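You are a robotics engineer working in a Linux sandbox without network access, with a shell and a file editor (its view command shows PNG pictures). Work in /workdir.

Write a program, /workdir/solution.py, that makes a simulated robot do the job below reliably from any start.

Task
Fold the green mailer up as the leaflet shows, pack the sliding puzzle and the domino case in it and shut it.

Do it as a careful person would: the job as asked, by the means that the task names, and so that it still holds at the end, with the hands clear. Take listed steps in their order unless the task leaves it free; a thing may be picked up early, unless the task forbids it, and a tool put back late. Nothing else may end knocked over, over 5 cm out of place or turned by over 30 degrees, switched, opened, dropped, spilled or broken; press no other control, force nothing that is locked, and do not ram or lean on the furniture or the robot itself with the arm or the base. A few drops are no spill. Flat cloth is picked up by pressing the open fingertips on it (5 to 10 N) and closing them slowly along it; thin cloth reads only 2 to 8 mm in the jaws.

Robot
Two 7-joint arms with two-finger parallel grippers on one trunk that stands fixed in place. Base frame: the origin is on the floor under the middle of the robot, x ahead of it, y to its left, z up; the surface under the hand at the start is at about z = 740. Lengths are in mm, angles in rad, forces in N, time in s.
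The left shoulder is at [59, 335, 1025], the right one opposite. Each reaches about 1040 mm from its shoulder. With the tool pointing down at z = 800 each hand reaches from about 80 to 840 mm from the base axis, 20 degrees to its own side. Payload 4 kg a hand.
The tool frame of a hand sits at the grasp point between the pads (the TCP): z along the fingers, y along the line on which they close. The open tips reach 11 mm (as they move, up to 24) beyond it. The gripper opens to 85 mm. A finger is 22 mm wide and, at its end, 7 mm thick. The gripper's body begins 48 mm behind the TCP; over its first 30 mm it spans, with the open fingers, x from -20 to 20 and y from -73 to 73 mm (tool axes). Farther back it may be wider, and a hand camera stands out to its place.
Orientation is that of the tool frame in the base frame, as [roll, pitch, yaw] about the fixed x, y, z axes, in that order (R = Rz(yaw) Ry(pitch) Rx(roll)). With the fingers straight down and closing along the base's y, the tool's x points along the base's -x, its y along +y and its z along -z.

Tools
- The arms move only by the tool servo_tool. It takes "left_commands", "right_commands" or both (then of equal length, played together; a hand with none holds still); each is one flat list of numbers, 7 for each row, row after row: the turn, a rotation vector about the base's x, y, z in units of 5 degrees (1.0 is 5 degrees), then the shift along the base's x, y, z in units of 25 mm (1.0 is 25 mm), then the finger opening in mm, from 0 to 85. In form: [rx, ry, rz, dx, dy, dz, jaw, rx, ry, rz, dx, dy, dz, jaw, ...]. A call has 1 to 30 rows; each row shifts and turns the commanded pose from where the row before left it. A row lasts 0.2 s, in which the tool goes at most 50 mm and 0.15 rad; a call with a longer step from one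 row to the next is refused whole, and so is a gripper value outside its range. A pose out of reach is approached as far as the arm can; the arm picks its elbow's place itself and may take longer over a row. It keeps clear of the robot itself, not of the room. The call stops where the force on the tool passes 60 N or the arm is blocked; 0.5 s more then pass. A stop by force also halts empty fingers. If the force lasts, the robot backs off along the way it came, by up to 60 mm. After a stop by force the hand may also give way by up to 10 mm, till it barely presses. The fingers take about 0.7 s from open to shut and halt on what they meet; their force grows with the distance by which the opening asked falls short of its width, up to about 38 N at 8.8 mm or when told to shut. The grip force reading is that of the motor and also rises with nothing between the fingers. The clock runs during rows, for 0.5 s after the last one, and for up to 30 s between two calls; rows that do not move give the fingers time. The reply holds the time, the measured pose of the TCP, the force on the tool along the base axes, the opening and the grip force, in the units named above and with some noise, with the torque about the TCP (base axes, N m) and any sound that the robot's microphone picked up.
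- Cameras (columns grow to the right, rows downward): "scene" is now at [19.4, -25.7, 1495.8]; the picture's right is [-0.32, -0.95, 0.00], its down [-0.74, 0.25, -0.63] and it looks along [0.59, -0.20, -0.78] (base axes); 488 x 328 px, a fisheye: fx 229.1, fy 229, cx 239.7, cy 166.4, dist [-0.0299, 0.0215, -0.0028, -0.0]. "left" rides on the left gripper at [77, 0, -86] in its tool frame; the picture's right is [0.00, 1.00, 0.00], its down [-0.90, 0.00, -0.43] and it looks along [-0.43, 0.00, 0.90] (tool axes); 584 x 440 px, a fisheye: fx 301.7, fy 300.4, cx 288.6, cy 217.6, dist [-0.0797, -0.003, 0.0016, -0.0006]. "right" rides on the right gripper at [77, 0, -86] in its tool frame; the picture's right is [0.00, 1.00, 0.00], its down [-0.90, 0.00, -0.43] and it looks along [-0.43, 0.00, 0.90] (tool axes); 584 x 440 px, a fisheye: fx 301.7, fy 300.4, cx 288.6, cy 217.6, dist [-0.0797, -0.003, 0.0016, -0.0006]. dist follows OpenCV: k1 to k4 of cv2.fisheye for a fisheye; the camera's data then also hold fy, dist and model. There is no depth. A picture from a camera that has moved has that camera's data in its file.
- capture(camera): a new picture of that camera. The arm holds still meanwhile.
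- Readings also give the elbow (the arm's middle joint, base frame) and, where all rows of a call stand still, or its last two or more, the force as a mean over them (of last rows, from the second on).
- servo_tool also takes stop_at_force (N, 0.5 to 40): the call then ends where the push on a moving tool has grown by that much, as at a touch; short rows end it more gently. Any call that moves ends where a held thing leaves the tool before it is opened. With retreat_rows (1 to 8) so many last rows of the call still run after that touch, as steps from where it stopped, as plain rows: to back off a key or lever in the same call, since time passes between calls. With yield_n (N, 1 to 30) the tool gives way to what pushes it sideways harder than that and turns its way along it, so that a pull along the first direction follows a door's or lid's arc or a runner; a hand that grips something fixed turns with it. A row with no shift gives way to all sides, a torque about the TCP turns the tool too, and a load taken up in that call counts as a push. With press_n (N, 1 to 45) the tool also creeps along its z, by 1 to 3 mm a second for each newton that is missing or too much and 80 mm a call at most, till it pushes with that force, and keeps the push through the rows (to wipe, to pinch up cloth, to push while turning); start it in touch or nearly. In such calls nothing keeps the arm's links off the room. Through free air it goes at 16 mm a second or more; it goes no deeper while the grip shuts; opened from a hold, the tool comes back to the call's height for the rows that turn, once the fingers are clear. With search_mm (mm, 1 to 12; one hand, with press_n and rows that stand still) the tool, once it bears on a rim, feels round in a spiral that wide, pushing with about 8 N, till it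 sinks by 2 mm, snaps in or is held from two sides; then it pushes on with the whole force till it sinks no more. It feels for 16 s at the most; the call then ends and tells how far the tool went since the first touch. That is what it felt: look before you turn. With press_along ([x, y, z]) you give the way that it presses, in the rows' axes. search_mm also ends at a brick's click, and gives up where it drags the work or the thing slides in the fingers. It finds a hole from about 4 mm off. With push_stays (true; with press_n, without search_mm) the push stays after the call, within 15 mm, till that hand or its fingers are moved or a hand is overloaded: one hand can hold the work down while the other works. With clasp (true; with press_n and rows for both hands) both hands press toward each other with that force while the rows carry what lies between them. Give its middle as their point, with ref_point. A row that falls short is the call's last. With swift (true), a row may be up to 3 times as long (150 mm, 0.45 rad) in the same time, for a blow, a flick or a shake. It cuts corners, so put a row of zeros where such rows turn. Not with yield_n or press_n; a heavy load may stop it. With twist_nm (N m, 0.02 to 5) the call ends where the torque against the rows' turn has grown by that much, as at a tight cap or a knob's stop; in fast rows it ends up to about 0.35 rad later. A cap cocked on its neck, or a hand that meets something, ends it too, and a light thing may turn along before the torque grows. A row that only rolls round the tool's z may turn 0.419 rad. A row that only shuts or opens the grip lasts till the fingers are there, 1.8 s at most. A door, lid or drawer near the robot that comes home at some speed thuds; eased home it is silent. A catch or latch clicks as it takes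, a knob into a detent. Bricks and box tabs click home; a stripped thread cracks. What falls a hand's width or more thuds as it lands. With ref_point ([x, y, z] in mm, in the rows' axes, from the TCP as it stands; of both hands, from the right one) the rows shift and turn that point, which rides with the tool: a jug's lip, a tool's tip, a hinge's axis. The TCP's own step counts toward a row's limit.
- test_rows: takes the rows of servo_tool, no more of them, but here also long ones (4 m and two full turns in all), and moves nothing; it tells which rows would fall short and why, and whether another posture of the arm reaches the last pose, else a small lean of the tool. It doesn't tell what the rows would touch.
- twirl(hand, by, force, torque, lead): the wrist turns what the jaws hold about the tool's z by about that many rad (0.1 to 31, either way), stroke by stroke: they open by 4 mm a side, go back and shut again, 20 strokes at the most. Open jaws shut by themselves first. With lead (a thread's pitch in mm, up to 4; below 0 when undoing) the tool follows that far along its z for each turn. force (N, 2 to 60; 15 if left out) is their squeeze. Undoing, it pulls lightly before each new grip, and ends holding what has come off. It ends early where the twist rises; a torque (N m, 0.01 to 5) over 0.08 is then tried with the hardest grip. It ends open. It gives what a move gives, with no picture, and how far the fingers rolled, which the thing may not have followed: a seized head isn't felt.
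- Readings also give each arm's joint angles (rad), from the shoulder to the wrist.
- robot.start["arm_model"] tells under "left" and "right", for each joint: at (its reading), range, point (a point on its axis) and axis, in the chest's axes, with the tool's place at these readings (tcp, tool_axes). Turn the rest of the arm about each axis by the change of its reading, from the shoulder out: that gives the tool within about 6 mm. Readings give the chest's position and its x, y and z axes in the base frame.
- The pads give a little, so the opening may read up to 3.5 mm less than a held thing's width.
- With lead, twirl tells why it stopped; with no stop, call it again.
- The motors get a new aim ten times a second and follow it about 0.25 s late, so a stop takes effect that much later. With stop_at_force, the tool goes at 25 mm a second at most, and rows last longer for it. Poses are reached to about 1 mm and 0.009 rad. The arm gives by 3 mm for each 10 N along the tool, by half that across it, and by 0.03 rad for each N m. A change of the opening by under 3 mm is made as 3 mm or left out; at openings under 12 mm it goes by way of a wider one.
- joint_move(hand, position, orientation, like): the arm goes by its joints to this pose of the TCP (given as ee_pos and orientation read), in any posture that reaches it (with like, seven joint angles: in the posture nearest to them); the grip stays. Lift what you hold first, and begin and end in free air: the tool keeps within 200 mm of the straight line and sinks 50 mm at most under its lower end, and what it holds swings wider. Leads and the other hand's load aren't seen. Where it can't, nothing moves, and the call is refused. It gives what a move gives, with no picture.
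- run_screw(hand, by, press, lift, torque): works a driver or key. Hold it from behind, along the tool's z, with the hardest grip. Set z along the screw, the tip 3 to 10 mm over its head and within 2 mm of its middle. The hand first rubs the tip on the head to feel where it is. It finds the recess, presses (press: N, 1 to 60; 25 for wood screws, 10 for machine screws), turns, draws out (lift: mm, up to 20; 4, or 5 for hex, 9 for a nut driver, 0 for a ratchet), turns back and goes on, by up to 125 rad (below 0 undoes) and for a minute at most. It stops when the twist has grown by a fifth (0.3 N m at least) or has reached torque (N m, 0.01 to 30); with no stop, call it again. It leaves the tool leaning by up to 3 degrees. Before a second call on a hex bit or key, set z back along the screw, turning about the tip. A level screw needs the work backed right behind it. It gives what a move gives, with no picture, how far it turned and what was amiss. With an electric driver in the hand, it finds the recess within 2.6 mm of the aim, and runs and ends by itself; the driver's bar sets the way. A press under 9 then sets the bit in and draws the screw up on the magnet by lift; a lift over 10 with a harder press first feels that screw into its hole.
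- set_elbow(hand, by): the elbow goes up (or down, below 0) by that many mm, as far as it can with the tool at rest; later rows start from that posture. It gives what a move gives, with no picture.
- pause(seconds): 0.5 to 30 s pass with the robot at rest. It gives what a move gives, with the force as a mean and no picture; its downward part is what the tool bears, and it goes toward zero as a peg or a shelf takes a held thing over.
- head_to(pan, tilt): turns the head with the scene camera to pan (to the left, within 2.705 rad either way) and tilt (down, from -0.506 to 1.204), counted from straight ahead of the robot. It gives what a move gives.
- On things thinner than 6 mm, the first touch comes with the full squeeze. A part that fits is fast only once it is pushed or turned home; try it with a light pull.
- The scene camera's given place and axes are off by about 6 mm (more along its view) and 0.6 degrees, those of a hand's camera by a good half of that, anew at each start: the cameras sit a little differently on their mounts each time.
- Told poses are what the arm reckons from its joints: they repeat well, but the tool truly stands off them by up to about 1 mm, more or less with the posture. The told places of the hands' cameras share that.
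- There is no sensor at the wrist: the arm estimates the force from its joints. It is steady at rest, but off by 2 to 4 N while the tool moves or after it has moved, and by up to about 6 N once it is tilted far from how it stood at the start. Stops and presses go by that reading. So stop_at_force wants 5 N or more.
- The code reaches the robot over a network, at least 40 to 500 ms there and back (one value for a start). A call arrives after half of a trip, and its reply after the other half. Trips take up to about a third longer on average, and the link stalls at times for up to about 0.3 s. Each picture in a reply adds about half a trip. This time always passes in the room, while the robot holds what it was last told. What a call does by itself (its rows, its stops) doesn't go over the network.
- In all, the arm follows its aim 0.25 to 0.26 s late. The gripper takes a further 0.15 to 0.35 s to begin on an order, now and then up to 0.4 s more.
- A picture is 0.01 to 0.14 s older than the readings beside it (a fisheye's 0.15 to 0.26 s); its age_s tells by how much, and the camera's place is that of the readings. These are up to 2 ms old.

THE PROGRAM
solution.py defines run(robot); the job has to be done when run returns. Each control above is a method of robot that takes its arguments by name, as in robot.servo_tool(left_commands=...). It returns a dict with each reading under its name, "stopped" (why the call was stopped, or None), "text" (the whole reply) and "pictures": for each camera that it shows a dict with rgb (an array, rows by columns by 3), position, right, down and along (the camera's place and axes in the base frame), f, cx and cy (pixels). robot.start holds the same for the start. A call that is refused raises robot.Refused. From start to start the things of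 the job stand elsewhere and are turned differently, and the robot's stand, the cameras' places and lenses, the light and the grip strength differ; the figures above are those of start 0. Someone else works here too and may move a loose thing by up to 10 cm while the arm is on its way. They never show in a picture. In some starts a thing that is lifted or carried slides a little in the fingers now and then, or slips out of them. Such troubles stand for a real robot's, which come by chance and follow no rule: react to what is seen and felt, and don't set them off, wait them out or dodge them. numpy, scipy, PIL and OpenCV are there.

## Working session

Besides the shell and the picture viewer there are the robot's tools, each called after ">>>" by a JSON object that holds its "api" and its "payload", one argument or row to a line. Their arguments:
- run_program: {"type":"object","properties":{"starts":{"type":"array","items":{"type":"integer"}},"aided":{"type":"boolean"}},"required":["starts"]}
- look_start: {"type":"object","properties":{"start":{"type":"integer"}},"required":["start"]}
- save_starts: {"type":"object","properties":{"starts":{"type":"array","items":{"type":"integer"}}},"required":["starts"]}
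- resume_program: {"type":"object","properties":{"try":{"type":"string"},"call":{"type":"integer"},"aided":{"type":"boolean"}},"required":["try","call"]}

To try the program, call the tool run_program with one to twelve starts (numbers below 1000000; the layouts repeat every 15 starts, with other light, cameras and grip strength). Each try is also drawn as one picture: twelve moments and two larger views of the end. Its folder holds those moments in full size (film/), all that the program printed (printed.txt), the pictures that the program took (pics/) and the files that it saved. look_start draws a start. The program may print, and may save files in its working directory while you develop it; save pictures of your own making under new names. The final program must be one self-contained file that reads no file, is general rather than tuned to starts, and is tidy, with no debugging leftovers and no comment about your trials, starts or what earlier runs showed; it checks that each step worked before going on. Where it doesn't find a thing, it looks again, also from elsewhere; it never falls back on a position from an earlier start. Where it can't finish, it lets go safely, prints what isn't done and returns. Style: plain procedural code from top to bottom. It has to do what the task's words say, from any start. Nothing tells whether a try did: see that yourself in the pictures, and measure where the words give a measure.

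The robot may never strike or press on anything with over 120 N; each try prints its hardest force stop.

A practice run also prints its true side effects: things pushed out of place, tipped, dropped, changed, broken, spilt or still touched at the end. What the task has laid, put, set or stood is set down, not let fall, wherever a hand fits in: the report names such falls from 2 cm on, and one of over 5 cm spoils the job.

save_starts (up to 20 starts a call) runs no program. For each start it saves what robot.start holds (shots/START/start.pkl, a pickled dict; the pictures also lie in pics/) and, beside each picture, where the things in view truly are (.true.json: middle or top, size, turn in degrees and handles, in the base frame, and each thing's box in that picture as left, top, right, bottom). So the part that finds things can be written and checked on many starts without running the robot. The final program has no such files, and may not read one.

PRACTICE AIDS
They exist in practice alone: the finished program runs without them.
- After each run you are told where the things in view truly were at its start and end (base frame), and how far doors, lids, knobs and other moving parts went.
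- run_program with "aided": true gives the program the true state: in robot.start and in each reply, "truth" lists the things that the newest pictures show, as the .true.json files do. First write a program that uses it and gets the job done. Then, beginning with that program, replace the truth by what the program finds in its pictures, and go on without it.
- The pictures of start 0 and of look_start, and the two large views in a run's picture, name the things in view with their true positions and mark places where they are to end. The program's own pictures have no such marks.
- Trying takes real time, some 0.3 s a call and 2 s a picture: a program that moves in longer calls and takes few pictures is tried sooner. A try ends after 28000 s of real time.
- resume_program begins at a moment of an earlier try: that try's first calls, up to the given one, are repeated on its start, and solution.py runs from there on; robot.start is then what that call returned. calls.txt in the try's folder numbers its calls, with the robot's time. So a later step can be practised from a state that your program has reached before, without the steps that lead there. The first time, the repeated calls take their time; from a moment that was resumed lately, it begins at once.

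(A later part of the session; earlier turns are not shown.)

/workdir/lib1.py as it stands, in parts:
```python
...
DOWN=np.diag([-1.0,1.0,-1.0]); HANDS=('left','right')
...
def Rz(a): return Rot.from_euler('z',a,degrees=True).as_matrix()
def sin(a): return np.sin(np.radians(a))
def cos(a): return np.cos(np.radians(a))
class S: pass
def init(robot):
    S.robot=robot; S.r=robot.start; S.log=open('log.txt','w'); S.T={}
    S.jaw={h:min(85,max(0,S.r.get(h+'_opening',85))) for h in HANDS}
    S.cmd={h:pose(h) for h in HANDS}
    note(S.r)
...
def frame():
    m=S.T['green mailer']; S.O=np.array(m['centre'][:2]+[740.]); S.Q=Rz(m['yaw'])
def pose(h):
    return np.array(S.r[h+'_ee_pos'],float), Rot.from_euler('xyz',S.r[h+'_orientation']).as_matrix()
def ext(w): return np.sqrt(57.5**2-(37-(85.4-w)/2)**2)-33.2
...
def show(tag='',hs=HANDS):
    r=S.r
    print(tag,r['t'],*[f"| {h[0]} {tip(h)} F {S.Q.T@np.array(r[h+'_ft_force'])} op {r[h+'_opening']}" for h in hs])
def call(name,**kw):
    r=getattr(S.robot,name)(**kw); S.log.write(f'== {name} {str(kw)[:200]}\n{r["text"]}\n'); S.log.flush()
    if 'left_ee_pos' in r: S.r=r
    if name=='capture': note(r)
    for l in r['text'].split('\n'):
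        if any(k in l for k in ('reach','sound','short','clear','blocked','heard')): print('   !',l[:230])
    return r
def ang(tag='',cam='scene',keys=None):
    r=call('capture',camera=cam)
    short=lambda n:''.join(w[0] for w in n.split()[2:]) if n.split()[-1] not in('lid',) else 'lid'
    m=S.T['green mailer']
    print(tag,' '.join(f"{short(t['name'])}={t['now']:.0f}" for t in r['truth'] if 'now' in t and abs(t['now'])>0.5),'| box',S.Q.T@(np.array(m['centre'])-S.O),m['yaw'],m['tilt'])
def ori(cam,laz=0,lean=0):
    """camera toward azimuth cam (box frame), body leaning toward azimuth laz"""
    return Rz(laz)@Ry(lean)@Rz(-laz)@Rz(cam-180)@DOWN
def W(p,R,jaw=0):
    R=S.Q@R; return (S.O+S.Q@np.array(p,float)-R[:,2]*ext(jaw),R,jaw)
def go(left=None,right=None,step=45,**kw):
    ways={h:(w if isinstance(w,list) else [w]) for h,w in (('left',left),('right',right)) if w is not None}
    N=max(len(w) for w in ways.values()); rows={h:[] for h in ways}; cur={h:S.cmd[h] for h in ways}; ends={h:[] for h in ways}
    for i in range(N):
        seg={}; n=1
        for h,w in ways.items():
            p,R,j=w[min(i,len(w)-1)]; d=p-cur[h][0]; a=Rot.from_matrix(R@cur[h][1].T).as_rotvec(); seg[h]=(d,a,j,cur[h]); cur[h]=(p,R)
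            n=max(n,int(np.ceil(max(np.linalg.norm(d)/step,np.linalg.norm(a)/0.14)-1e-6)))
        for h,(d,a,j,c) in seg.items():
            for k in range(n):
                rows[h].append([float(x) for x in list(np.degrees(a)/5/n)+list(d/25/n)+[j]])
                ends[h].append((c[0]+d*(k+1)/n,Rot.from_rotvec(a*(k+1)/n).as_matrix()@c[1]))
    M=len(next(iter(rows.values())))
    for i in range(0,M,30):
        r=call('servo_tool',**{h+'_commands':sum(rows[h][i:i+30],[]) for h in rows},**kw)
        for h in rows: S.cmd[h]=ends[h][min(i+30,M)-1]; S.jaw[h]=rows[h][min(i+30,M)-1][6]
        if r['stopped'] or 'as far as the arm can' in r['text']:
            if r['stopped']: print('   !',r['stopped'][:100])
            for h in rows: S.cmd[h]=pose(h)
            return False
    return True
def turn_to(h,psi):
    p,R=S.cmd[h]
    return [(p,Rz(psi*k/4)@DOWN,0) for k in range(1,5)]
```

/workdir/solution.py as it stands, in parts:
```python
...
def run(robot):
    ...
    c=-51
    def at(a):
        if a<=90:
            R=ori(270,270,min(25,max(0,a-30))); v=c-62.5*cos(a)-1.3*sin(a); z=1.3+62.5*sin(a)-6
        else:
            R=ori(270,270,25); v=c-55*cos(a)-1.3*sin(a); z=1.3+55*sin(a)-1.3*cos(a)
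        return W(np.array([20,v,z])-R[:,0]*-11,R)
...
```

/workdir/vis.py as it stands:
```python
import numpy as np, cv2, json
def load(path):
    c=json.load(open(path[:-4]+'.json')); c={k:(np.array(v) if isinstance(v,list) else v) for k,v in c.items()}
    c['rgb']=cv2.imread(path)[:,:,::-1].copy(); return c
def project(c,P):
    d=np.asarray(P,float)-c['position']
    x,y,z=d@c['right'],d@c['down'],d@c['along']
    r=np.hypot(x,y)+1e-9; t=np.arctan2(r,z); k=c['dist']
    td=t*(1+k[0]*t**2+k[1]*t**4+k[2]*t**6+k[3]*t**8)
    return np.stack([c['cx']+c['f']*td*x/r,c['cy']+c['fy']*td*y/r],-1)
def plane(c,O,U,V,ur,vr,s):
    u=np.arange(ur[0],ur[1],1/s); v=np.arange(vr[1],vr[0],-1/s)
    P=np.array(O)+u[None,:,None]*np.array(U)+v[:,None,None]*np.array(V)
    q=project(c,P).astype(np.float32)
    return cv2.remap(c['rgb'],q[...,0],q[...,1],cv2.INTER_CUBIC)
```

```bash
cd /workdir && cat lib1.py > solution.py; cat >> solution.py <<'E'
def run(robot):
    init(robot); S.O=np.array([560,-30,740.]); S.Q=Rz(-90)
    go(right=(np.array([560,-150,950.]),DOWN,0))
    for laz in (0,270):
        for lean in (0,10,20,30,45):
            R=ori(270,laz,lean) if laz==0 else ori(270,90,lean*0.8)
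            go(right=[W([0,0,40],R),W([0,0,12],R)]); go(right=W([0,0,-4],R),step=8)
            p,Q=pose('right'); p=p-S.O
            print(laz,lean,'tcp z',p[2],'tool down',np.round(-Q[2],4).tolist(),'F',S.r['right_ft_force'])
            go(right=W([0,0,40],R))
    R=ori(270)
    for w in (15,30,50,70,85):
        go(right=W([0,0,12],R,w)); go(right=W([0,0,12],R,w)); go(right=W([0,0,-4],R,w),step=8)
        print(w,S.r['right_opening'],pose('right')[0][2]-740,ext(S.r['right_opening']))
        go(right=W([0,0,20],R,w))
E
```

```text
(no output)
```

>>> {"api": "run_program", "payload": {
  "starts": [1],
  "aided": true
}}

```text
start 1: the program ran to its end; ended at 65 s after 51 calls; force stops 0; side effects: none; picture: runs/011_start1/film.png
truly, at the start (base frame, mm): green mailer middle [618.0, 292.0, 741.0], turned -48.0 degrees; sliding puzzle middle [552.0, -87.0, 754.0], turned -97.0 degrees; green mailer inside top [621.0, 295.0, 743.0], turned -48.0 degrees; domino case middle [655.0, -106.0, 754.0], turned -104.0 degrees; order board middle [606.0, -97.0, 742.0], turned -101.0 degrees; green mailer left front ear middle [483.0, 317.0, 741.0], turned to -0.0 degrees (shut 90.0, open 0.0); green mailer left outer wall middle [538.0, 382.0, 741.0], turned to -0.0 degrees (shut 90.0, open 0.0); green mailer left wall top middle [515.0, 408.0, 741.0], turned to 0.0 degrees (shut 90.0, open 0.0); green mailer front wall middle [555.0, 235.0, 741.0], turned to 0.0 degrees (shut 90.0, open 0.0); green mailer left inner wall middle [492.0, 433.0, 741.0], turned to 0.0 degrees (shut 90.0, open 0.0); green mailer left back ear middle [609.0, 430.0, 741.0], turned to 0.0 degrees (shut 90.0, open 0.0); green mailer right front ear middle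 [628.0, 155.0, 741.0], turned to -0.0 degrees (shut 90.0, open 0.0); green mailer back wall middle [683.0, 350.0, 741.0], turned to -0.0 degrees (shut 90.0, open 0.0); green mailer right outer wall middle [699.0, 203.0, 741.0], turned to -0.0 degrees (shut 90.0, open 0.0); orange t-shirt middle [811.0, -372.0, 776.0], its own corners (two of the hem, then the upper outer ends) [[815.0, -451.0, 745.0], [807.0, -379.0, 745.0], [909.0, -323.0, 745.0], [734.0, -427.0, 745.0]], the middle of its top edge [833.0, -288.0, 749.0], 21% lying open; green mailer left lid wing middle [678.0, 481.0, 741.0], turned to 0.0 degrees (shut 90.0, open 0.0)
truly, at the end (base frame, mm): green mailer middle [618.0, 292.0, 741.0], turned -48.0 degrees; sliding puzzle middle [552.0, -115.0, 754.0], turned -95.0 degrees; green mailer inside top [621.0, 295.0, 743.0], turned -48.0 degrees; domino case middle [657.0, -106.0, 754.0], turned -103.0 degrees; order board middle [607.0, -97.0, 742.0], turned -100.0 degrees; green mailer right front ear middle [628.0, 155.0, 741.0], turned to -0.0 degrees (shut 90.0, open 0.0); green mailer right inner wall middle [745.0, 152.0, 741.0], turned to 0.0 degrees (shut 90.0, open 0.0); green mailer right wall top middle [722.0, 177.0, 741.0], turned to 0.0 degrees (shut 90.0, open 0.0); green mailer front wall middle [555.0, 235.0, 741.0], turned to 0.0 degrees (shut 90.0, open 0.0); green mailer right outer wall middle [699.0, 203.0, 741.0], turned to -0.0 degrees (shut 90.0, open 0.0); green mailer left front ear middle [483.0, 317.0, 741.0], turned to -0.0 degrees (shut 90.0, open 0.0); green mailer right back ear middle [754.0, 268.0, 741.0], turned to 0.0 degrees (shut 90.0, open 0.0); green mailer left outer wall middle [538.0, 382.0, 741.0], turned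 to -0.0 degrees (shut 90.0, open 0.0); green mailer left wall top middle [515.0, 408.0, 741.0], turned to 0.0 degrees (shut 90.0, open 0.0); green mailer left inner wall middle [492.0, 433.0, 741.0], turned to 0.0 degrees (shut 90.0, open 0.0); green mailer left back ear middle [609.0, 430.0, 741.0], turned to 0.0 degrees (shut 90.0, open 0.0)
truly, parts that move: green mailer left front ear turns from 90 (shut) to 0 (open) degrees: -0 at the start, -0 to -0 on the way, -0 at the end; green mailer left outer wall turns from 90 (shut) to 0 (open) degrees: -0 at the start, -0 to -0 on the way, -0 at the end; green mailer left wall top turns from 90 (shut) to 0 (open) degrees: 0 at the start, 0 to 0 on the way, 0 at the end; green mailer front wall turns from 90 (shut) to 0 (open) degrees: 0 at the start, 0 to 0 on the way, 0 at the end; green mailer left inner wall turns from 90 (shut) to 0 (open) degrees: 0 at the start, 0 to 0 on the way, 0 at the end; green mailer left back ear turns from 90 (shut) to 0 (open) degrees: 0 at the start, 0 to 0 on the way, 0 at the end; green mailer right front ear turns from 90 (shut) to 0 (open) degrees: -0 at the start, -0 to -0 on the way, -0 at the end; green mailer back wall turns from 90 (shut) to 0 (open) degrees: -0 at the start, -0 to -0 on the way, -0 at the end
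0 0 tcp z 24.0 tool down [0.0, 0.0006, 1.0] F [-3.6, -1.6, 7.5]
0 10 tcp z 24.200000000000045 tool down [0.002, -0.1737, 0.9848] F [-3.0, -3.1, 9.6]
0 20 tcp z 24.0 tool down [-0.0, -0.3425, 0.9395] F [-4.0, -2.9, 11.3]
0 30 tcp z 22.799999999999955 tool down [0.005, -0.5043, 0.8635] F [-3.0, -2.3, 13.0]
0 45 tcp z 26.399999999999977 tool down [0.007, -0.7008, 0.7133] F [-5.6, -2.7, 26.3]
270 0 tcp z 24.100000000000023 tool down [0.002, 0.0006, 1.0] F [-2.4, -1.1, 7.0]
270 10 tcp z 25.399999999999977 tool down [-0.1395, 0.0004, 0.9902] F [-3.6, -1.6, 10.9]
270 20 tcp z 25.899999999999977 tool down [-0.2744, 0.0035, 0.9616] F [-4.3, -2.1, 12.2]
270 30 tcp z 26.5 tool down [-0.4041, -0.0015, 0.9147] F [-4.2, -3.6, 15.3]
   ! right hand out of reach, approached as far as the arm can: row 2 (row 2: joint 6 at its end (1 is at the shoulder); short by 3.0 mm and 0.105 rad)
   ! right hand out of reach, approached as far as the arm can: row 1 (row 1: joint 6 at its end (1 is at the shoulder); short by 5.0 mm and 0.017 rad)
270 45 tcp z 57.10000000000002 tool down [-0.509, 0.0014, 0.8608] F [-0.4, 0.0, 0.1]
   ! right hand out of reach, approached as far as the arm can: row 1 (row 1: joint 6 at its end (1 is at the shoulder); short by 4.0 mm and 0.087 rad)
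15 15.2 24.5 24.268600122153657
30 30.4 28.399999999999977 23.5097875150313
50 50.8 25.5 20.8199962976674
70 71.3 20.200000000000045 15.884086015734269
85 85.5 14.799999999999955 10.772121850099523
```

```bash
cd /workdir && python3 -c "
import cv2, numpy as np,glob
from vis import *
out=[]
for s in range(15):
    acc=[]
    c=load(f'shots/{s}/pics/000_scene.png'); k=0.33
    im=plane(c,[0,0,740],[0,-1,0],[1,0,0],(-750,750),(300,1250),k)[:,:,::-1].copy()
    for v in range(400,1250,100):
        cv2.line(im,(0,int((1250-v)*k)),(12,int((1250-v)*k)),(0,255,255),1); cv2.putText(im,str(v),(12,int((1250-v)*k)+3),0,0.35,(0,255,255))
    cv2.line(im,(int(750*k),0),(int(750*k),400),(0,255,255),1); cv2.putText(im,str(s),(440,30),0,0.8,(0,255,255),2)
    out.append(im)
out.append(np.zeros_like(im))
cv2.imwrite('v/b.png',np.vstack([np.hstack(out[i*4:i*4+4]) for i in range(4)]))
"
```

```text
(no output)
```

View /workdir/v/b.png

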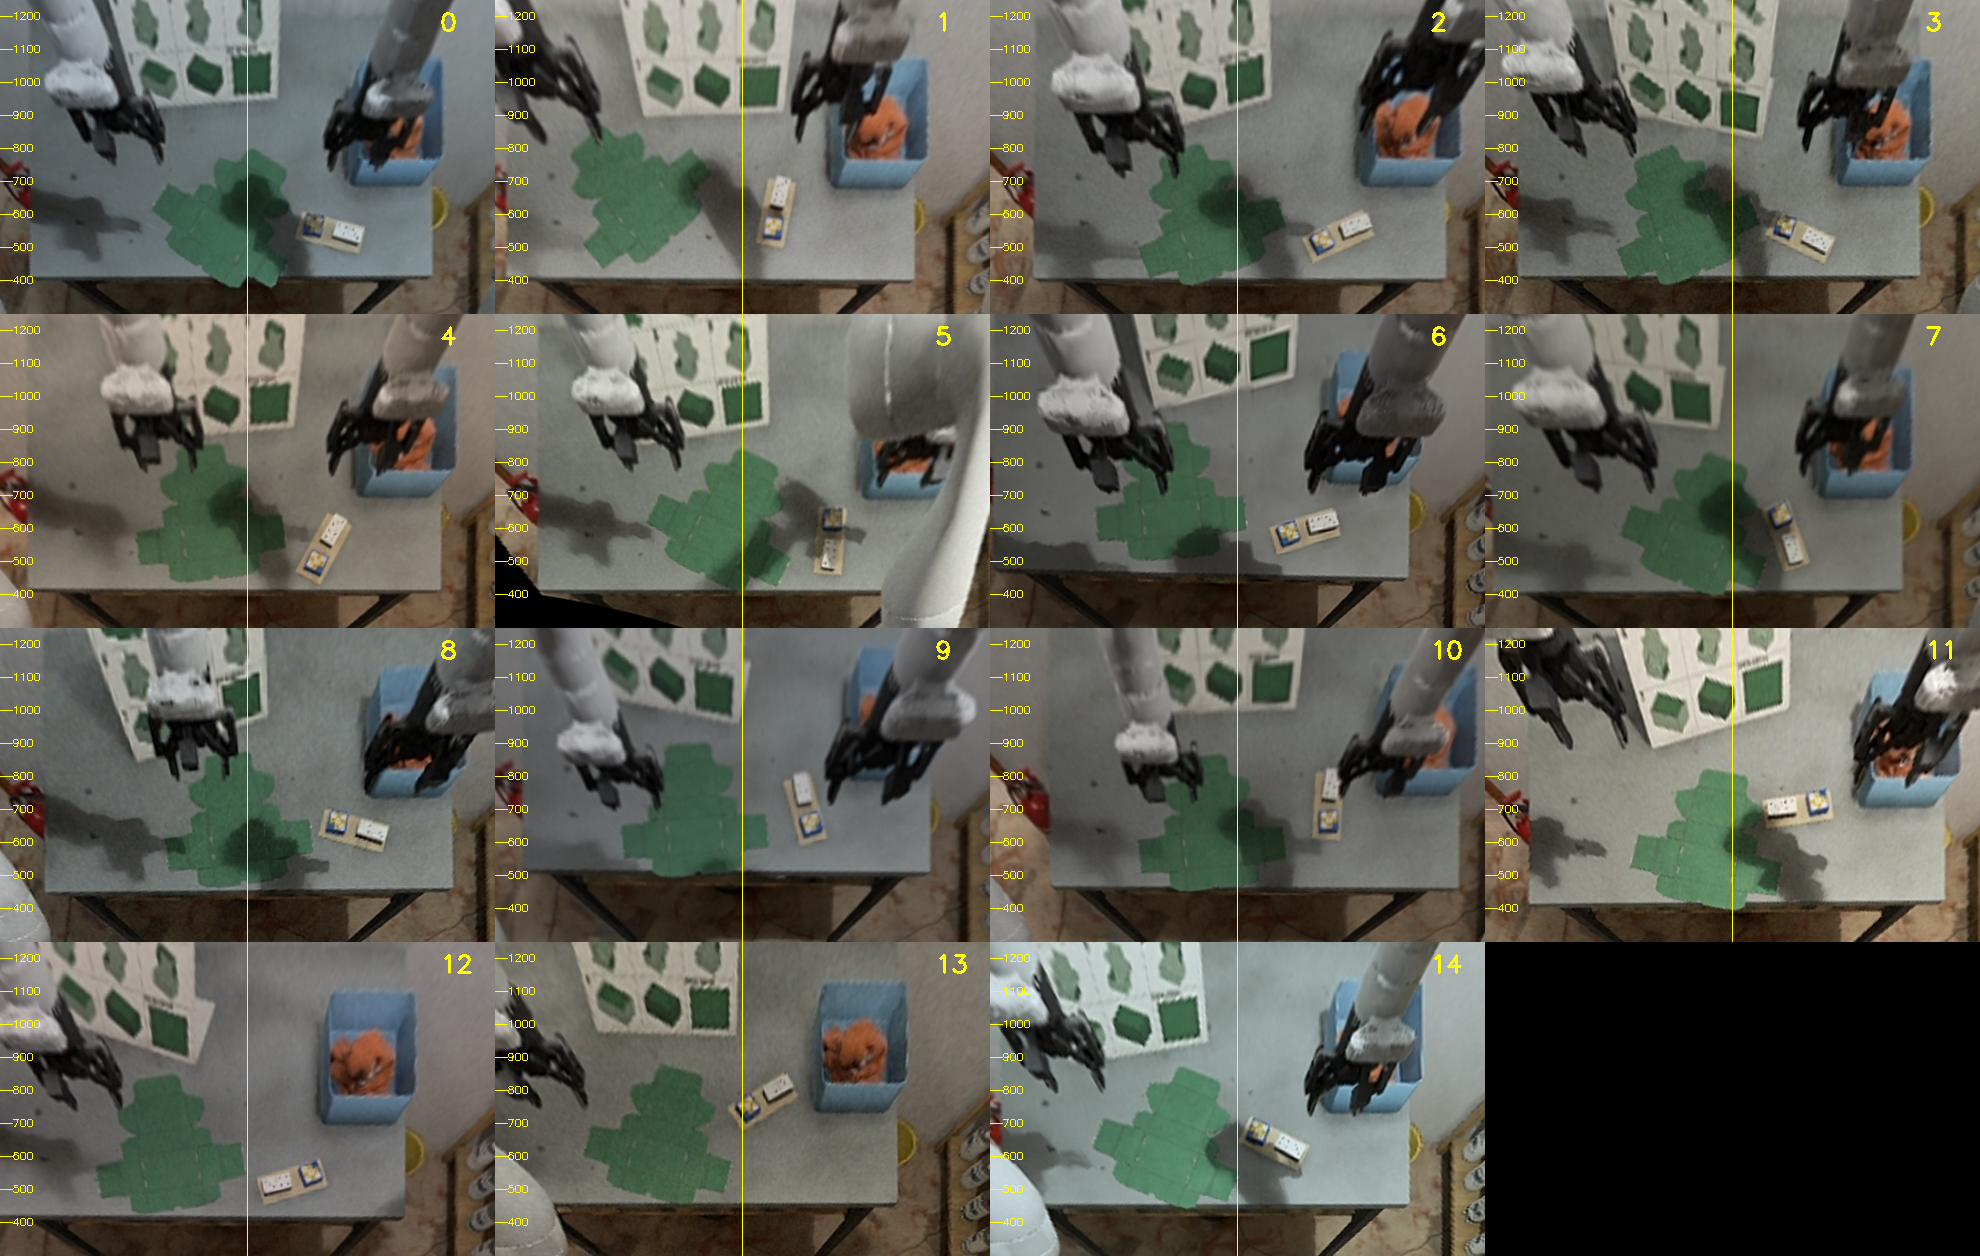

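```bash
cd /workdir && cat lib1.py > solution.py; cat >> solution.py <<'E'
def run(robot):
    init(robot); frame()
    go(left=turn_to('left',180))
    L=ori(90,90,10)
    go(left=[W([0,15,120],L,70),W([0,15,20],L,70)])
    go(left=W([0,15,-3],L,70),step=8); show('hold')
    S.O=np.array([485,120,740.]); S.Q=Rz(-90)
    go(left=W([0,15,-3],L,70),step=8); show('drag'); ang('drag','left'); frame(); print(S.O)
    p,Q,=S.cmd['left']; go(left=(p-[0,0,6],Q,70))
    R=ori(270,270,50)
    def at(a,r=55):
        v=-54.6-r*cos(a)-1.3*sin(a); z=1.3+r*sin(a)-1.3*cos(a)
        return W(np.array([25,v,z])+R[:,0]*11,R)
    go(right=[W([25,-150,100],R),W([25,-140,-25],R),at(-18)]); show('down',['right'])
    a0=-18
    for A in (10,30,60,90,120,145):
        go(right=[at(a) for a in np.linspace(a0,A,12)]); call('pause',seconds=0.5); show(A,['right']); ang(f'held {A}','right')
        a0=-18 if A<20 else max(A-75,5)
        go(right=[at(a) for a in np.linspace(A,a0,12)]);  show(A,['right']); ang('  free','right')
    call('pause',seconds=20); ang('later','right')
E
```

```text
(no output)
```

>>> {"api": "run_program", "payload": {
  "starts": [4],
  "aided": true
}}

```text
start 4: the program ran to its end; ended at 90 s after 39 calls; force stops 0; side effects: order box is still touched; picture: runs/012_start4/film.png
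truly, at the start (base frame, mm): green mailer middle [556.0, 120.0, 741.0], turned -83.0 degrees; sliding puzzle middle [480.0, -189.0, 754.0], turned -114.0 degrees; green mailer inside top [560.0, 120.0, 743.0], turned -83.0 degrees; domino case middle [573.0, -239.0, 754.0], turned -121.0 degrees; order board middle [529.0, -215.0, 742.0], turned -118.0 degrees; green mailer left outer wall middle [542.0, 239.0, 741.0], turned to -0.0 degrees (shut 90.0, open 0.0); green mailer left front ear middle [459.0, 218.0, 741.0], turned to -0.0 degrees (shut 90.0, open 0.0); green mailer front wall middle [471.0, 109.0, 741.0], turned to 0.0 degrees (shut 90.0, open 0.0); green mailer left wall top middle [537.0, 274.0, 741.0], turned to 0.0 degrees (shut 90.0, open 0.0); green mailer left back ear middle [627.0, 238.0, 741.0], turned to 0.0 degrees (shut 90.0, open 0.0); green mailer left inner wall middle [533.0, 308.0, 741.0], turned to 0.0 degrees (shut 90.0, open 0.0); green mailer back wall middle [642.0, 131.0, 741.0], turned to -0.0 degrees (shut 90.0, open 0.0); green mailer right inner wall middle [580.0, -68.0, 741.0], turned to 0.0 degrees (shut 90.0, open 0.0); green mailer right wall top middle [575.0, -34.0, 741.0], turned to 0.0 degrees (shut 90.0, open 0.0); green mailer right front ear middle [486.0, 1.0, 741.0], turned to -0.0 degrees (shut 90.0, open 0.0); green mailer right outer wall middle [571.0, 1.0, 741.0], turned to -0.0 degrees (shut 90.0, open 0.0)
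truly, at the end (base frame, mm): green mailer middle [537.0, 118.0, 741.0], turned -84.0 degrees; sliding puzzle middle [480.0, -189.0, 754.0], turned -114.0 degrees; green mailer inside top [541.0, 118.0, 743.0], turned -84.0 degrees; domino case middle [573.0, -239.0, 754.0], turned -121.0 degrees; green mailer front wall middle [452.0, 109.0, 742.0], turned to 0.0 degrees (shut 90.0, open 0.0); green mailer back wall middle [623.0, 126.0, 741.0], turned to 0.0 degrees (shut 90.0, open 0.0); green mailer right front ear middle [464.0, 1.0, 742.0], turned to 0.0 degrees (shut 90.0, open 0.0); green mailer left outer wall middle [525.0, 237.0, 742.0], turned to 0.0 degrees (shut 90.0, open 0.0); green mailer right outer wall middle [549.0, -2.0, 742.0], turned to 0.0 degrees (shut 90.0, open 0.0); green mailer left back ear middle [610.0, 234.0, 742.0], turned to 0.0 degrees (shut 90.0, open 0.0); green mailer right back ear middle [632.0, 18.0, 742.0], turned to 0.0 degrees (shut 90.0, open 0.0); green mailer left front ear middle [442.0, 217.0, 742.0], turned to 0.0 degrees (shut 90.0, open 0.0); green mailer left wall top middle [521.0, 272.0, 742.0], turned to -0.0 degrees (shut 90.0, open 0.0); green mailer lid middle [706.0, 135.0, 741.0], turned to -0.0 degrees (shut 90.0, open 0.0); green mailer right wall top middle [552.0, -37.0, 742.0], turned to -0.0 degrees (shut 90.0, open 0.0); green mailer left lid wing middle [697.0, 234.0, 742.0], turned to 0.0 degrees (shut 90.0, open 0.0)
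truly, parts that move: green mailer left outer wall turns from 90 (shut) to 0 (open) degrees: -0 at the start, -0 to -0 on the way, 0 at the end; green mailer left front ear turns from 90 (shut) to 0 (open) degrees: -0 at the start, -0 to -0 on the way, 0 at the end; green mailer front wall turns from 90 (shut) to 0 (open) degrees: 0 at the start, 0 to 0 on the way, 0 at the end; green mailer left wall top turns from 90 (shut) to 0 (open) degrees: 0 at the start, 0 to 0 on the way, -0 at the end; green mailer left back ear turns from 90 (shut) to 0 (open) degrees: 0 at the start, 0 to 0 on the way, 0 at the end; green mailer left inner wall turns from 90 (shut) to 0 (open) degrees: 0 at the start, 0 to 0 on the way, 0 at the end; green mailer back wall turns from 90 (shut) to 0 (open) degrees: -0 at the start, -0 to -0 on the way, 0 at the end; green mailer right inner wall turns from 90 (shut) to 0 (open) degrees: 0 at the start, 0 to 0 on the way, -0 at the end
hold 9.8 | l [ 0.6 15.7  4.2] F [ 0.2 -2.7 15.3] op 70.7 | r [300.6 -84.2 257.7] F [0.2 0.7 0.7] op 85.3
   ! stopped in row 4 (left hand): the held thing left the tool; the commanded pose is now the measured o
drag 11.5 | l [-2.  64.   4.6] F [0.6 1.4 0.9] op 70.0 | r [308.7  24.3 257.5] F [0.1 0.7 0.7] op 85.3
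drag  | box [ 2. 51.  1.] -84.0 0
[536. 118. 740.]
down 16.9 | r [  24.  -136.7  -25.8] F [  9.4 -39.   13.5] op 0.0
10 21.4 | r [  21.9 -137.   -17.2] F [  2.9 -16.9  -9.1] op 0.0
held 10  | box [0.1 1.  1. ] -84.0 0
10 25.1 | r [  20.9 -136.3  -19.9] F [  8.8 -39.7  22.3] op 0.0
  free  | box [0.1 1.  1. ] -84.0 0
30 30.0 | r [  25.3 -110.5   19.1] F [ 5.5  0.  -0.4] op 0.0
held 30  | box [0.1 1.  1. ] -84.0 0
30 33.7 | r [  25.3 -115.1    8.1] F [ 8.8 -1.7 18.3] op 0.0
  free  | box [0.1 1.  1. ] -84.0 0
60 38.7 | r [ 25.7 -90.5  39.9] F [4.4 0.9 0.5] op 0.0
held 60  | box [0.1 1.  1. ] -84.0 0
60 42.3 | r [  25.4 -115.3    8.1] F [ 8.  -5.5 23.1] op 0.0
  free  | box [0.1 1.  1. ] -84.0 0
90 47.3 | r [ 25.4 -63.5  48.5] F [3.9 0.6 1.7] op 0.0
held 90  | box [0.1 1.  1. ] -84.0 0
90 51.0 | r [  24.9 -115.6    8.3] F [ 5.1 -1.8  4. ] op 0.0
  free  | box [0.1 1.  1. ] -84.0 0
120 56.0 | r [ 25.2 -36.   41.2] F [ 2.7 -0.6  0.5] op 0.0
held 120  | box [0.1 1.  1. ] -84.0 0
120 59.6 | r [  25.1 -101.8   31. ] F [ 4.3 -0.6  1. ] op 0.0
  free  | box [0.1 1.  1. ] -84.0 0
145 64.6 | r [ 24.8 -17.9  25.4] F [3.4 0.2 0.5] op 0.0
held 145  | box [0.1 1.  1. ] -84.0 0
145 68.2 | r [ 25.  -82.3  44.6] F [4.  0.6 1.4] op 0.0
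  free  | box [0.1 1.  1. ] -84.0 0
later  | box [0.1 1.  1. ] -84.0 0
```

```bash
cd /workdir && sed -i 's/^            return False/            if kw.get("stop_at_force") or S.soft: return False\n            raise SystemExit/; s/^class S: pass/class S: soft=False/' lib1.py && cat lib1.py > solution.py; cat >> solution.py <<'E'
def run(robot):
    init(robot); frame()
    go(left=turn_to('left',180))
    L=ori(90,90,0)
    go(left=[W([0,15,120],L,70),W([0,15,20],L,70)])
    go(left=W([0,15,-3],L,70),step=8); show('hold')
    S.O=np.array([485,120,740.]); S.Q=Rz(-90)
    S.soft=True
    for i in range(5):
        ok=go(left=W([0,15,-3],L,70),step=8); show('drag')
        if ok: break
        p,Q,=S.cmd['left']; go(left=(p-[0,0,6],Q,70))
    S.soft=False
    ang('drag','left'); frame(); print(S.O); assert S.O[0]<492
    go(left=W([0,15,-8],ori(90,90,15),70))
    R=ori(270,270,50)
    def at(a,r=55):
        v=-54.6-r*cos(a)-1.3*sin(a); z=1.3+r*sin(a)-1.3*cos(a)
        return W(np.array([25,v,z])+R[:,0]*11,R)
    go(right=[W([25,-150,100],R),W([25,-140,-25],R),at(-18)]); show('down',['right'])
    a0=-18
    for A in (10,30,60,90,120,145):
        go(right=[at(a) for a in np.linspace(a0,A,12)]); call('pause',seconds=0.5); show(A,['right']); ang(f'held {A}','right')
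        a0=-18 if A<70 else max(A-85,5)
        go(right=[at(a) for a in np.linspace(A,a0,12)]);  show(A,['right']); ang('  free','right')
    call('pause',seconds=20); ang('later','right')
E
```

```text
(no output)
```

>>> {"api": "run_program", "payload": {
  "starts": [4],
  "aided": true
}}

```text
start 4: the program crashed; ended at 16 s after 7 calls; force stops 0; side effects: order box is still touched; picture: runs/013_start4/film.png
truly, at the start (base frame, mm): green mailer middle [556.0, 120.0, 741.0], turned -83.0 degrees; sliding puzzle middle [480.0, -189.0, 754.0], turned -114.0 degrees; green mailer inside top [560.0, 120.0, 743.0], turned -83.0 degrees; domino case middle [573.0, -239.0, 754.0], turned -121.0 degrees; order board middle [529.0, -215.0, 742.0], turned -118.0 degrees; green mailer left outer wall middle [542.0, 239.0, 741.0], turned to -0.0 degrees (shut 90.0, open 0.0); green mailer left front ear middle [459.0, 218.0, 741.0], turned to -0.0 degrees (shut 90.0, open 0.0); green mailer front wall middle [471.0, 109.0, 741.0], turned to 0.0 degrees (shut 90.0, open 0.0); green mailer left wall top middle [537.0, 274.0, 741.0], turned to 0.0 degrees (shut 90.0, open 0.0); green mailer left back ear middle [627.0, 238.0, 741.0], turned to 0.0 degrees (shut 90.0, open 0.0); green mailer left inner wall middle [533.0, 308.0, 741.0], turned to 0.0 degrees (shut 90.0, open 0.0); green mailer back wall middle [642.0, 131.0, 741.0], turned to -0.0 degrees (shut 90.0, open 0.0); green mailer right inner wall middle [580.0, -68.0, 741.0], turned to 0.0 degrees (shut 90.0, open 0.0); green mailer right wall top middle [575.0, -34.0, 741.0], turned to 0.0 degrees (shut 90.0, open 0.0); green mailer right front ear middle [486.0, 1.0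, 741.0], turned to -0.0 degrees (shut 90.0, open 0.0); green mailer right outer wall middle [571.0, 1.0, 741.0], turned to -0.0 degrees (shut 90.0, open 0.0)
truly, at the end (base frame, mm): green mailer middle [496.0, 119.0, 741.0], turned -88.0 degrees; sliding puzzle middle [480.0, -189.0, 754.0], turned -114.0 degrees; green mailer inside top [500.0, 119.0, 743.0], turned -88.0 degrees; domino case middle [573.0, -239.0, 754.0], turned -121.0 degrees; green mailer back wall middle [582.0, 122.0, 741.0], turned to 0.0 degrees (shut 90.0, open 0.0); green mailer front wall middle [410.0, 116.0, 742.0], turned to 0.0 degrees (shut 90.0, open 0.0); green mailer left outer wall middle [491.0, 239.0, 742.0], turned to 0.0 degrees (shut 90.0, open 0.0); green mailer right outer wall middle [500.0, -1.0, 742.0], turned to 0.0 degrees (shut 90.0, open 0.0); green mailer left back ear middle [576.0, 231.0, 742.0], turned to 0.0 degrees (shut 90.0, open 0.0); green mailer right back ear middle [584.0, 13.0, 742.0], turned to 0.0 degrees (shut 90.0, open 0.0); green mailer left front ear middle [407.0, 225.0, 742.0], turned to 0.0 degrees (shut 90.0, open 0.0); green mailer right front ear middle [415.0, 7.0, 742.0], turned to 0.0 degrees (shut 90.0, open 0.0); green mailer left wall top middle [490.0, 273.0, 742.0], turned to 0.0 degrees (shut 90.0, open 0.0); green mailer right wall top middle [501.0, -36.0, 742.0], turned to 0.0 degrees (shut 90.0, open 0.0); green mailer lid middle [666.0, 125.0, 741.0], turned to -0.0 degrees (shut 90.0, open 0.0); green mailer left inner wall middle [489.0, 308.0, 742.0], turned to 0.0 degrees (shut 90.0, open 0.0)
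truly, parts that move: green mailer left outer wall turns from 90 (shut) to 0 (open) degrees: -0 at the start, -0 to -0 on the way, 0 at the end; green mailer left front ear turns from 90 (shut) to 0 (open) degrees: -0 at the start, -0 to -0 on the way, 0 at the end; green mailer front wall turns from 90 (shut) to 0 (open) degrees: 0 at the start, 0 to 0 on the way, 0 at the end; green mailer left wall top turns from 90 (shut) to 0 (open) degrees: 0 at the start, 0 to 0 on the way, 0 at the end; green mailer left back ear turns from 90 (shut) to 0 (open) degrees: 0 at the start, 0 to 0 on the way, 0 at the end; green mailer left inner wall turns from 90 (shut) to 0 (open) degrees: 0 at the start, 0 to 0 on the way, 0 at the end; green mailer back wall turns from 90 (shut) to 0 (open) degrees: -0 at the start, -0 to -0 on the way, 0 at the end; green mailer right inner wall turns from 90 (shut) to 0 (open) degrees: 0 at the start, 0 to 0 on the way, 0 at the end
hold 10.1 | l [ 0.6 16.1  2.6] F [ 0.9 -0.8 11.6] op 70.4 | r [300.6 -84.1 257.7] F [-0.4  0.9  0.7] op 85.3
   ! stopped in row 5 (left hand): the held thing left the tool; the commanded pose is now the measured o
drag 12.1 | l [ 0.1 58.1  2.9] F [1.  3.6 1.4] op 69.7 | r [308.7  24.3 257.5] F [-0.4  1.1  1. ] op 85.3
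drag 15.1 | l [-0.3 20.3  2.4] F [1.1 5.9 8.7] op 70.4 | r [308.7  24.3 257.6] F [-0.3  1.1  1. ] op 85.3
drag  | box [ 1. 11.  1.] -88.0 0
[496. 119. 740.]
Traceback (most recent call last):
  File "solution.py", line 83, in run
    ang('drag','left'); frame(); print(S.O); assert S.O[0]<492
                                                    ^^^^^^^^^^
AssertionError
```

```bash
cd /workdir && sed -i 's/assert S.O\[0\]<492/assert S.O[0]<499/' solution.py
```

```text
(no output)
```

>>> {"api": "run_program", "payload": {
  "starts": [4],
  "aided": true
}}

```text
start 4: the program ran to its end; ended at 94 s after 41 calls; force stops 0; side effects: order box is still touched; picture: runs/014_start4/film.png
truly, at the start (base frame, mm): green mailer middle [556.0, 120.0, 741.0], turned -83.0 degrees; sliding puzzle middle [480.0, -189.0, 754.0], turned -114.0 degrees; green mailer inside top [560.0, 120.0, 743.0], turned -83.0 degrees; domino case middle [573.0, -239.0, 754.0], turned -121.0 degrees; order board middle [529.0, -215.0, 742.0], turned -118.0 degrees; green mailer left outer wall middle [542.0, 239.0, 741.0], turned to -0.0 degrees (shut 90.0, open 0.0); green mailer left front ear middle [459.0, 218.0, 741.0], turned to -0.0 degrees (shut 90.0, open 0.0); green mailer front wall middle [471.0, 109.0, 741.0], turned to 0.0 degrees (shut 90.0, open 0.0); green mailer left wall top middle [537.0, 274.0, 741.0], turned to 0.0 degrees (shut 90.0, open 0.0); green mailer left back ear middle [627.0, 238.0, 741.0], turned to 0.0 degrees (shut 90.0, open 0.0); green mailer left inner wall middle [533.0, 308.0, 741.0], turned to 0.0 degrees (shut 90.0, open 0.0); green mailer back wall middle [642.0, 131.0, 741.0], turned to -0.0 degrees (shut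 90.0, open 0.0); green mailer right inner wall middle [580.0, -68.0, 741.0], turned to 0.0 degrees (shut 90.0, open 0.0); green mailer right wall top middle [575.0, -34.0, 741.0], turned to 0.0 degrees (shut 90.0, open 0.0); green mailer right front ear middle [486.0, 1.0, 741.0], turned to -0.0 degrees (shut 90.0, open 0.0); green mailer right outer wall middle [571.0, 1.0, 741.0], turned to -0.0 degrees (shut 90.0, open 0.0)
truly, at the end (base frame, mm): green mailer middle [504.0, 117.0, 741.0], turned -87.0 degrees; sliding puzzle middle [480.0, -189.0, 754.0], turned -114.0 degrees; green mailer inside top [508.0, 117.0, 743.0], turned -87.0 degrees; domino case middle [573.0, -239.0, 754.0], turned -121.0 degrees; green mailer front wall middle [419.0, 112.0, 747.0], turned to 9.3 degrees (shut 90.0, open 0.0); green mailer back wall middle [590.0, 121.0, 741.0], turned to 0.0 degrees (shut 90.0, open 0.0); green mailer right front ear middle [425.0, 4.0, 746.0], turned to 0.0 degrees (shut 90.0, open 0.0); green mailer left outer wall middle [498.0, 237.0, 742.0], turned to 0.2 degrees (shut 90.0, open 0.0); green mailer right outer wall middle [510.0, -3.0, 742.0], turned to 0.0 degrees (shut 90.0, open 0.0); green mailer left back ear middle [583.0, 230.0, 742.0], turned to 0.1 degrees (shut 90.0, open 0.0); green mailer right back ear middle [594.0, 13.0, 742.0], turned to 0.0 degrees (shut 90.0, open 0.0); green mailer left front ear middle [414.0, 221.0, 746.0], turned to 0.0 degrees (shut 90.0, open 0.0); green mailer left wall top middle [496.0, 272.0, 742.0], turned to -0.0 degrees (shut 90.0, open 0.0); green mailer lid middle [674.0, 126.0, 741.0], turned to -0.0 degrees (shut 90.0, open 0.0); green mailer right wall top middle [512.0, -38.0, 742.0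], turned to -0.0 degrees (shut 90.0, open 0.0); green mailer left lid wing middle [669.0, 226.0, 742.0], turned to 0.0 degrees (shut 90.0, open 0.0)
truly, parts that move: green mailer left outer wall turns from 90 (shut) to 0 (open) degrees: -0 at the start, -0 to 0.2 on the way, 0.2 at the end; green mailer left front ear turns from 90 (shut) to 0 (open) degrees: -0 at the start, -0 to -0 on the way, 0 at the end; green mailer front wall turns from 90 (shut) to 0 (open) degrees: 0 at the start, 0 to 26 on the way, 9.3 at the end; green mailer left wall top turns from 90 (shut) to 0 (open) degrees: 0 at the start, 0 to 0 on the way, -0 at the end; green mailer left back ear turns from 90 (shut) to 0 (open) degrees: 0 at the start, 0 to 0.1 on the way, 0.1 at the end; green mailer left inner wall turns from 90 (shut) to 0 (open) degrees: 0 at the start, 0 to 0 on the way, 0 at the end; green mailer back wall turns from 90 (shut) to 0 (open) degrees: -0 at the start, -0 to -0 on the way, 0 at the end; green mailer right inner wall turns from 90 (shut) to 0 (open) degrees: 0 at the start, 0 to 0 on the way, -0 at the end
hold 10.1 | l [ 0.6 16.1  2.6] F [ 0.9 -0.8 11.6] op 70.4 | r [300.6 -84.1 257.7] F [-0.4  0.9  0.7] op 85.3
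   ! stopped in row 5 (left hand): the held thing left the tool; the commanded pose is now the measured o
drag 12.1 | l [ 0.1 58.1  2.9] F [1.  3.6 1.4] op 69.7 | r [308.7  24.3 257.5] F [-0.4  1.1  1. ] op 85.3
drag 15.1 | l [-0.3 20.3  2.4] F [1.1 5.9 8.7] op 70.4 | r [308.7  24.3 257.6] F [-0.3  1.1  1. ] op 85.3
drag  | box [ 1. 11.  1.] -88.0 0
[496. 119. 740.]
down 20.9 | r [  24.7 -113.7  -25.4] F [ 4.6 -1.3  0.9] op 0.0
10 25.4 | r [  24.7 -116.8    0.4] F [ 5.  -2.7 -1.6] op 0.0
held 10 fw=9 | box [2.2 5.9 1. ] -87.0 0
10 29.0 | r [  24.5 -114.1  -25.8] F [4.6 1.2 0.8] op 0.0
  free fw=1 | box [2.2 5.9 1. ] -87.0 0
30 34.0 | r [  25.  -110.8   18.9] F [ 4.8 -2.6 -4.1] op 0.0
held 30 fw=26 | box [2.2 6.9 1. ] -87.0 0
30 37.6 | r [  24.6 -114.4  -25.8] F [ 4.  -0.3  1.8] op 0.0
  free fw=11 | box [2.2 6.9 1. ] -87.0 0
60 42.6 | r [ 25.  -90.8  39.2] F [ 3.8 -0.7 -0.5] op 0.0
held 60 fw=11 | box [2.2 6.9 1. ] -87.0 0
60 46.3 | r [  24.8 -114.5  -25.5] F [ 4.3 -1.4  1.6] op 0.0
  free fw=9 | box [2.3 7.9 1. ] -87.0 0
90 51.2 | r [ 24.9 -63.8  47.7] F [ 4.  -0.4  0.5] op 0.0
held 90 fw=9 | box [2.3 7.9 1. ] -87.0 0
90 54.9 | r [  24.6 -117.3   -4.6] F [ 3.4  1.4 -0.3] op 0.0
  free fw=9 | box [2.3 7.9 1. ] -87.0 0
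120 59.9 | r [ 25.1 -36.1  41. ] F [ 3.  -0.5  1.1] op 0.0
held 120 fw=9 | box [2.3 7.9 1. ] -87.0 0
120 63.5 | r [  24.9 -108.6   23.2] F [2.9 0.6 1.2] op 0.0
  free fw=9 | box [2.3 7.9 1. ] -87.0 0
145 68.5 | r [ 25.1 -18.   25.4] F [ 4.9 -1.8  1.5] op 0.0
held 145 fw=9 | box [2.3 7.9 1. ] -87.0 0
145 72.2 | r [ 25.2 -90.8  39.7] F [ 4.1 -0.8 -0.7] op 0.0
  free fw=9 | box [2.3 7.9 1. ] -87.0 0
later fw=9 | box [2.3 7.9 1. ] -87.0 0
```

```bash
cd /workdir && python3 - <<'E'
s=open('solution.py').read()
s=s.replace("go(left=W([0,15,-8],ori(90,90,15),70))","go(left=W([0,20,30],ori(90,90,15),70)); go(left=W([0,20,10],ori(90,90,15),70)); go(left=W([0,20,-8],ori(90,90,15),70),step=6); ang('rehold','left'); frame(); show('h')")
s=s.replace("def at(a,r=55):\n","def at(a):\n        r=np.interp(a,[0,25],[55,45])\n")
s=s.replace("show(A,['right']); ang(f'held","show(A); ang(f'held")
s=s.replace("for A in (10,30,60,90,120,145)","for A in (30,60,90,120,145)")
s=s.replace("  show(A,['right']); ang('  free'","  ang('  free'")
s=s.replace("max(A-85,5)","max(A-85,15)")
open('solution.py','w').write(s)
E
```

```text
(no output)
```

>>> {"api": "run_program", "payload": {
  "starts": [4],
  "aided": true
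}}

```text
start 4: the program ran to its end; ended at 88 s after 39 calls; force stops 0; side effects: order box is still touched; picture: runs/015_start4/film.png
truly, at the start (base frame, mm): green mailer middle [556.0, 120.0, 741.0], turned -83.0 degrees; sliding puzzle middle [480.0, -189.0, 754.0], turned -114.0 degrees; green mailer inside top [560.0, 120.0, 743.0], turned -83.0 degrees; domino case middle [573.0, -239.0, 754.0], turned -121.0 degrees; order board middle [529.0, -215.0, 742.0], turned -118.0 degrees; green mailer left outer wall middle [542.0, 239.0, 741.0], turned to -0.0 degrees (shut 90.0, open 0.0); green mailer left front ear middle [459.0, 218.0, 741.0], turned to -0.0 degrees (shut 90.0, open 0.0); green mailer front wall middle [471.0, 109.0, 741.0], turned to 0.0 degrees (shut 90.0, open 0.0); green mailer left wall top middle [537.0, 274.0, 741.0], turned to 0.0 degrees (shut 90.0, open 0.0); green mailer left back ear middle [627.0, 238.0, 741.0], turned to 0.0 degrees (shut 90.0, open 0.0); green mailer left inner wall middle [533.0, 308.0, 741.0], turned to 0.0 degrees (shut 90.0, open 0.0); green mailer back wall middle [642.0, 131.0, 741.0], turned to -0.0 degrees (shut 90.0, open 0.0); green mailer right inner wall middle [580.0, -68.0, 741.0], turned to 0.0 degrees (shut 90.0, open 0.0); green mailer right wall top middle [575.0, -34.0, 741.0], turned to 0.0 degrees (shut 90.0, open 0.0); green mailer right front ear middle [486.0, 1.0, 741.0], turned to -0.0 degrees (shut 90.0, open 0.0); green mailer right outer wall middle [571.0, 1.0, 741.0], turned to -0.0 degrees (shut 90.0, open 0.0)
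truly, at the end (base frame, mm): green mailer middle [499.0, 118.0, 741.0], turned -88.0 degrees; sliding puzzle middle [480.0, -189.0, 754.0], turned -114.0 degrees; green mailer inside top [503.0, 118.0, 743.0], turned -88.0 degrees; domino case middle [573.0, -239.0, 754.0], turned -121.0 degrees; green mailer front wall middle [437.0, 116.0, 772.0], turned to 75.7 degrees (shut 90.0, open 0.0); green mailer back wall middle [585.0, 122.0, 741.0], turned to 0.0 degrees (shut 90.0, open 0.0); green mailer right front ear middle [441.0, 7.0, 771.0], turned to -1.1 degrees (shut 90.0, open 0.0); green mailer left outer wall middle [494.0, 238.0, 742.0], turned to 0.0 degrees (shut 90.0, open 0.0); green mailer right outer wall middle [503.0, -2.0, 742.0], turned to 0.0 degrees (shut 90.0, open 0.0); green mailer left back ear middle [579.0, 230.0, 742.0], turned to 0.0 degrees (shut 90.0, open 0.0); green mailer right back ear middle [588.0, 13.0, 742.0], turned to 0.0 degrees (shut 90.0, open 0.0); green mailer left front ear middle [432.0, 225.0, 771.0], turned to -1.1 degrees (shut 90.0, open 0.0); green mailer lid middle [669.0, 125.0, 741.0], turned to -0.0 degrees (shut 90.0, open 0.0); green mailer left wall top middle [493.0, 273.0, 742.0], turned to 0.0 degrees (shut 90.0, open 0.0); green mailer right wall top middle [505.0, -37.0, 742.0], turned to -0.0 degrees (shut 90.0, open 0.0); green mailer left lid wing middle [665.0, 225.0, 742.0], turned to 0.0 degrees (shut 90.0, open 0.0)
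truly, parts that move: green mailer left outer wall turns from 90 (shut) to 0 (open) degrees: -0 at the start, -0 to 0.1 on the way, 0 at the end; green mailer left front ear turns from 90 (shut) to 0 (open) degrees: -0 at the start, -7.3 to -0 on the way, -1.1 at the end; green mailer front wall turns from 90 (shut) to 0 (open) degrees: 0 at the start, 0 to 138.4 on the way, 75.7 at the end; green mailer left wall top turns from 90 (shut) to 0 (open) degrees: 0 at the start, 0 to 0 on the way, 0 at the end; green mailer left back ear turns from 90 (shut) to 0 (open) degrees: 0 at the start, 0 to 0.1 on the way, 0 at the end; green mailer left inner wall turns from 90 (shut) to 0 (open) degrees: 0 at the start, 0 to 0 on the way, 0 at the end; green mailer back wall turns from 90 (shut) to 0 (open) degrees: -0 at the start, -0 to -0 on the way, 0 at the end; green mailer right inner wall turns from 90 (shut) to 0 (open) degrees: 0 at the start, 0 to 0 on the way, 0 at the end
hold 10.1 | l [ 0.6 16.1  2.6] F [ 0.9 -0.8 11.6] op 70.4 | r [300.6 -84.1 257.7] F [-0.4  0.9  0.7] op 85.3
   ! stopped in row 5 (left hand): the held thing left the tool; the commanded pose is now the measured o
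drag 12.1 | l [ 0.1 58.1  2.9] F [1.  3.6 1.4] op 69.7 | r [308.7  24.3 257.5] F [-0.4  1.1  1. ] op 85.3
drag 15.1 | l [-0.3 20.3  2.4] F [1.1 5.9 8.7] op 70.4 | r [308.7  24.3 257.6] F [-0.3  1.1  1. ] op 85.3
drag  | box [ 1. 11.  1.] -88.0 0
[496. 119. 740.]
rehold  | box [-0. -1.  1.] -88.0 0
h 19.3 | l [ 0.5 21.6  5. ] F [-1.7 -8.5 27.6] op 72.1 | r [308.1   3.  257.8] F [0.4 0.6 1.2] op 85.3
down 23.7 | r [  24.8 -114.3  -25.4] F [ 4.9 -0.2  1.4] op 0.0
30 28.2 | l [ 0.7 25.2  4.6] F [-1.4 -4.5 24.3] op 72.1 | r [  24.  -104.3   13.6] F [ 4.8 -5.1 -0.4] op 0.0
held 30 fw=29 | box [1.1 3.  2. ] -88.0 0
  free fw=12 | box [1.1 3.  1. ] -88.0 0
60 36.8 | l [ 0.7 25.3  4.6] F [-1.4 -4.4 24.2] op 72.1 | r [ 24.4 -88.9  30.2] F [ 5.6 -5.1 -1.4] op 0.0
held 60 fw=52 | box [1.1 3.  1. ] -88.0 0
  free fw=26 | box [1.1 3.  1. ] -88.0 0
90 45.5 | l [ 0.8 25.4  4.6] F [-1.3 -4.1 24.2] op 72.1 | r [ 24.2 -65.   39.3] F [ 5.6 -2.7  1.6] op 0.0
held 90 fw=83 | box [1.1 3.  1. ] -88.0 0
  free fw=44 | box [1.1 3.  1. ] -88.0 0
120 54.1 | l [ 0.8 25.5  4.6] F [-1.2 -4.  24.2] op 72.1 | r [ 24.4 -41.4  33.8] F [ 3.7 -2.9  1.9] op 0.0
held 120 fw=114 | box [1.1 4.  1. ] -88.0 0
  free fw=62 | box [1.1 4.  1. ] -88.0 0
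145 62.8 | l [ 0.8 25.6  4.6] F [-1.2 -3.6 23.7] op 72.1 | r [ 24.1 -28.2  25.2] F [ 5.7 -8.5 13.2] op 0.0
held 145 fw=138 rfe=-7 lfe=-7 | box [1.1 4.  1. ] -88.0 0
  free fw=76 rfe=-1 lfe=-1 | box [1.1 4.  1. ] -88.0 0
later fw=76 rfe=-1 lfe=-1 | box [1.1 4.  1. ] -88.0 0
```

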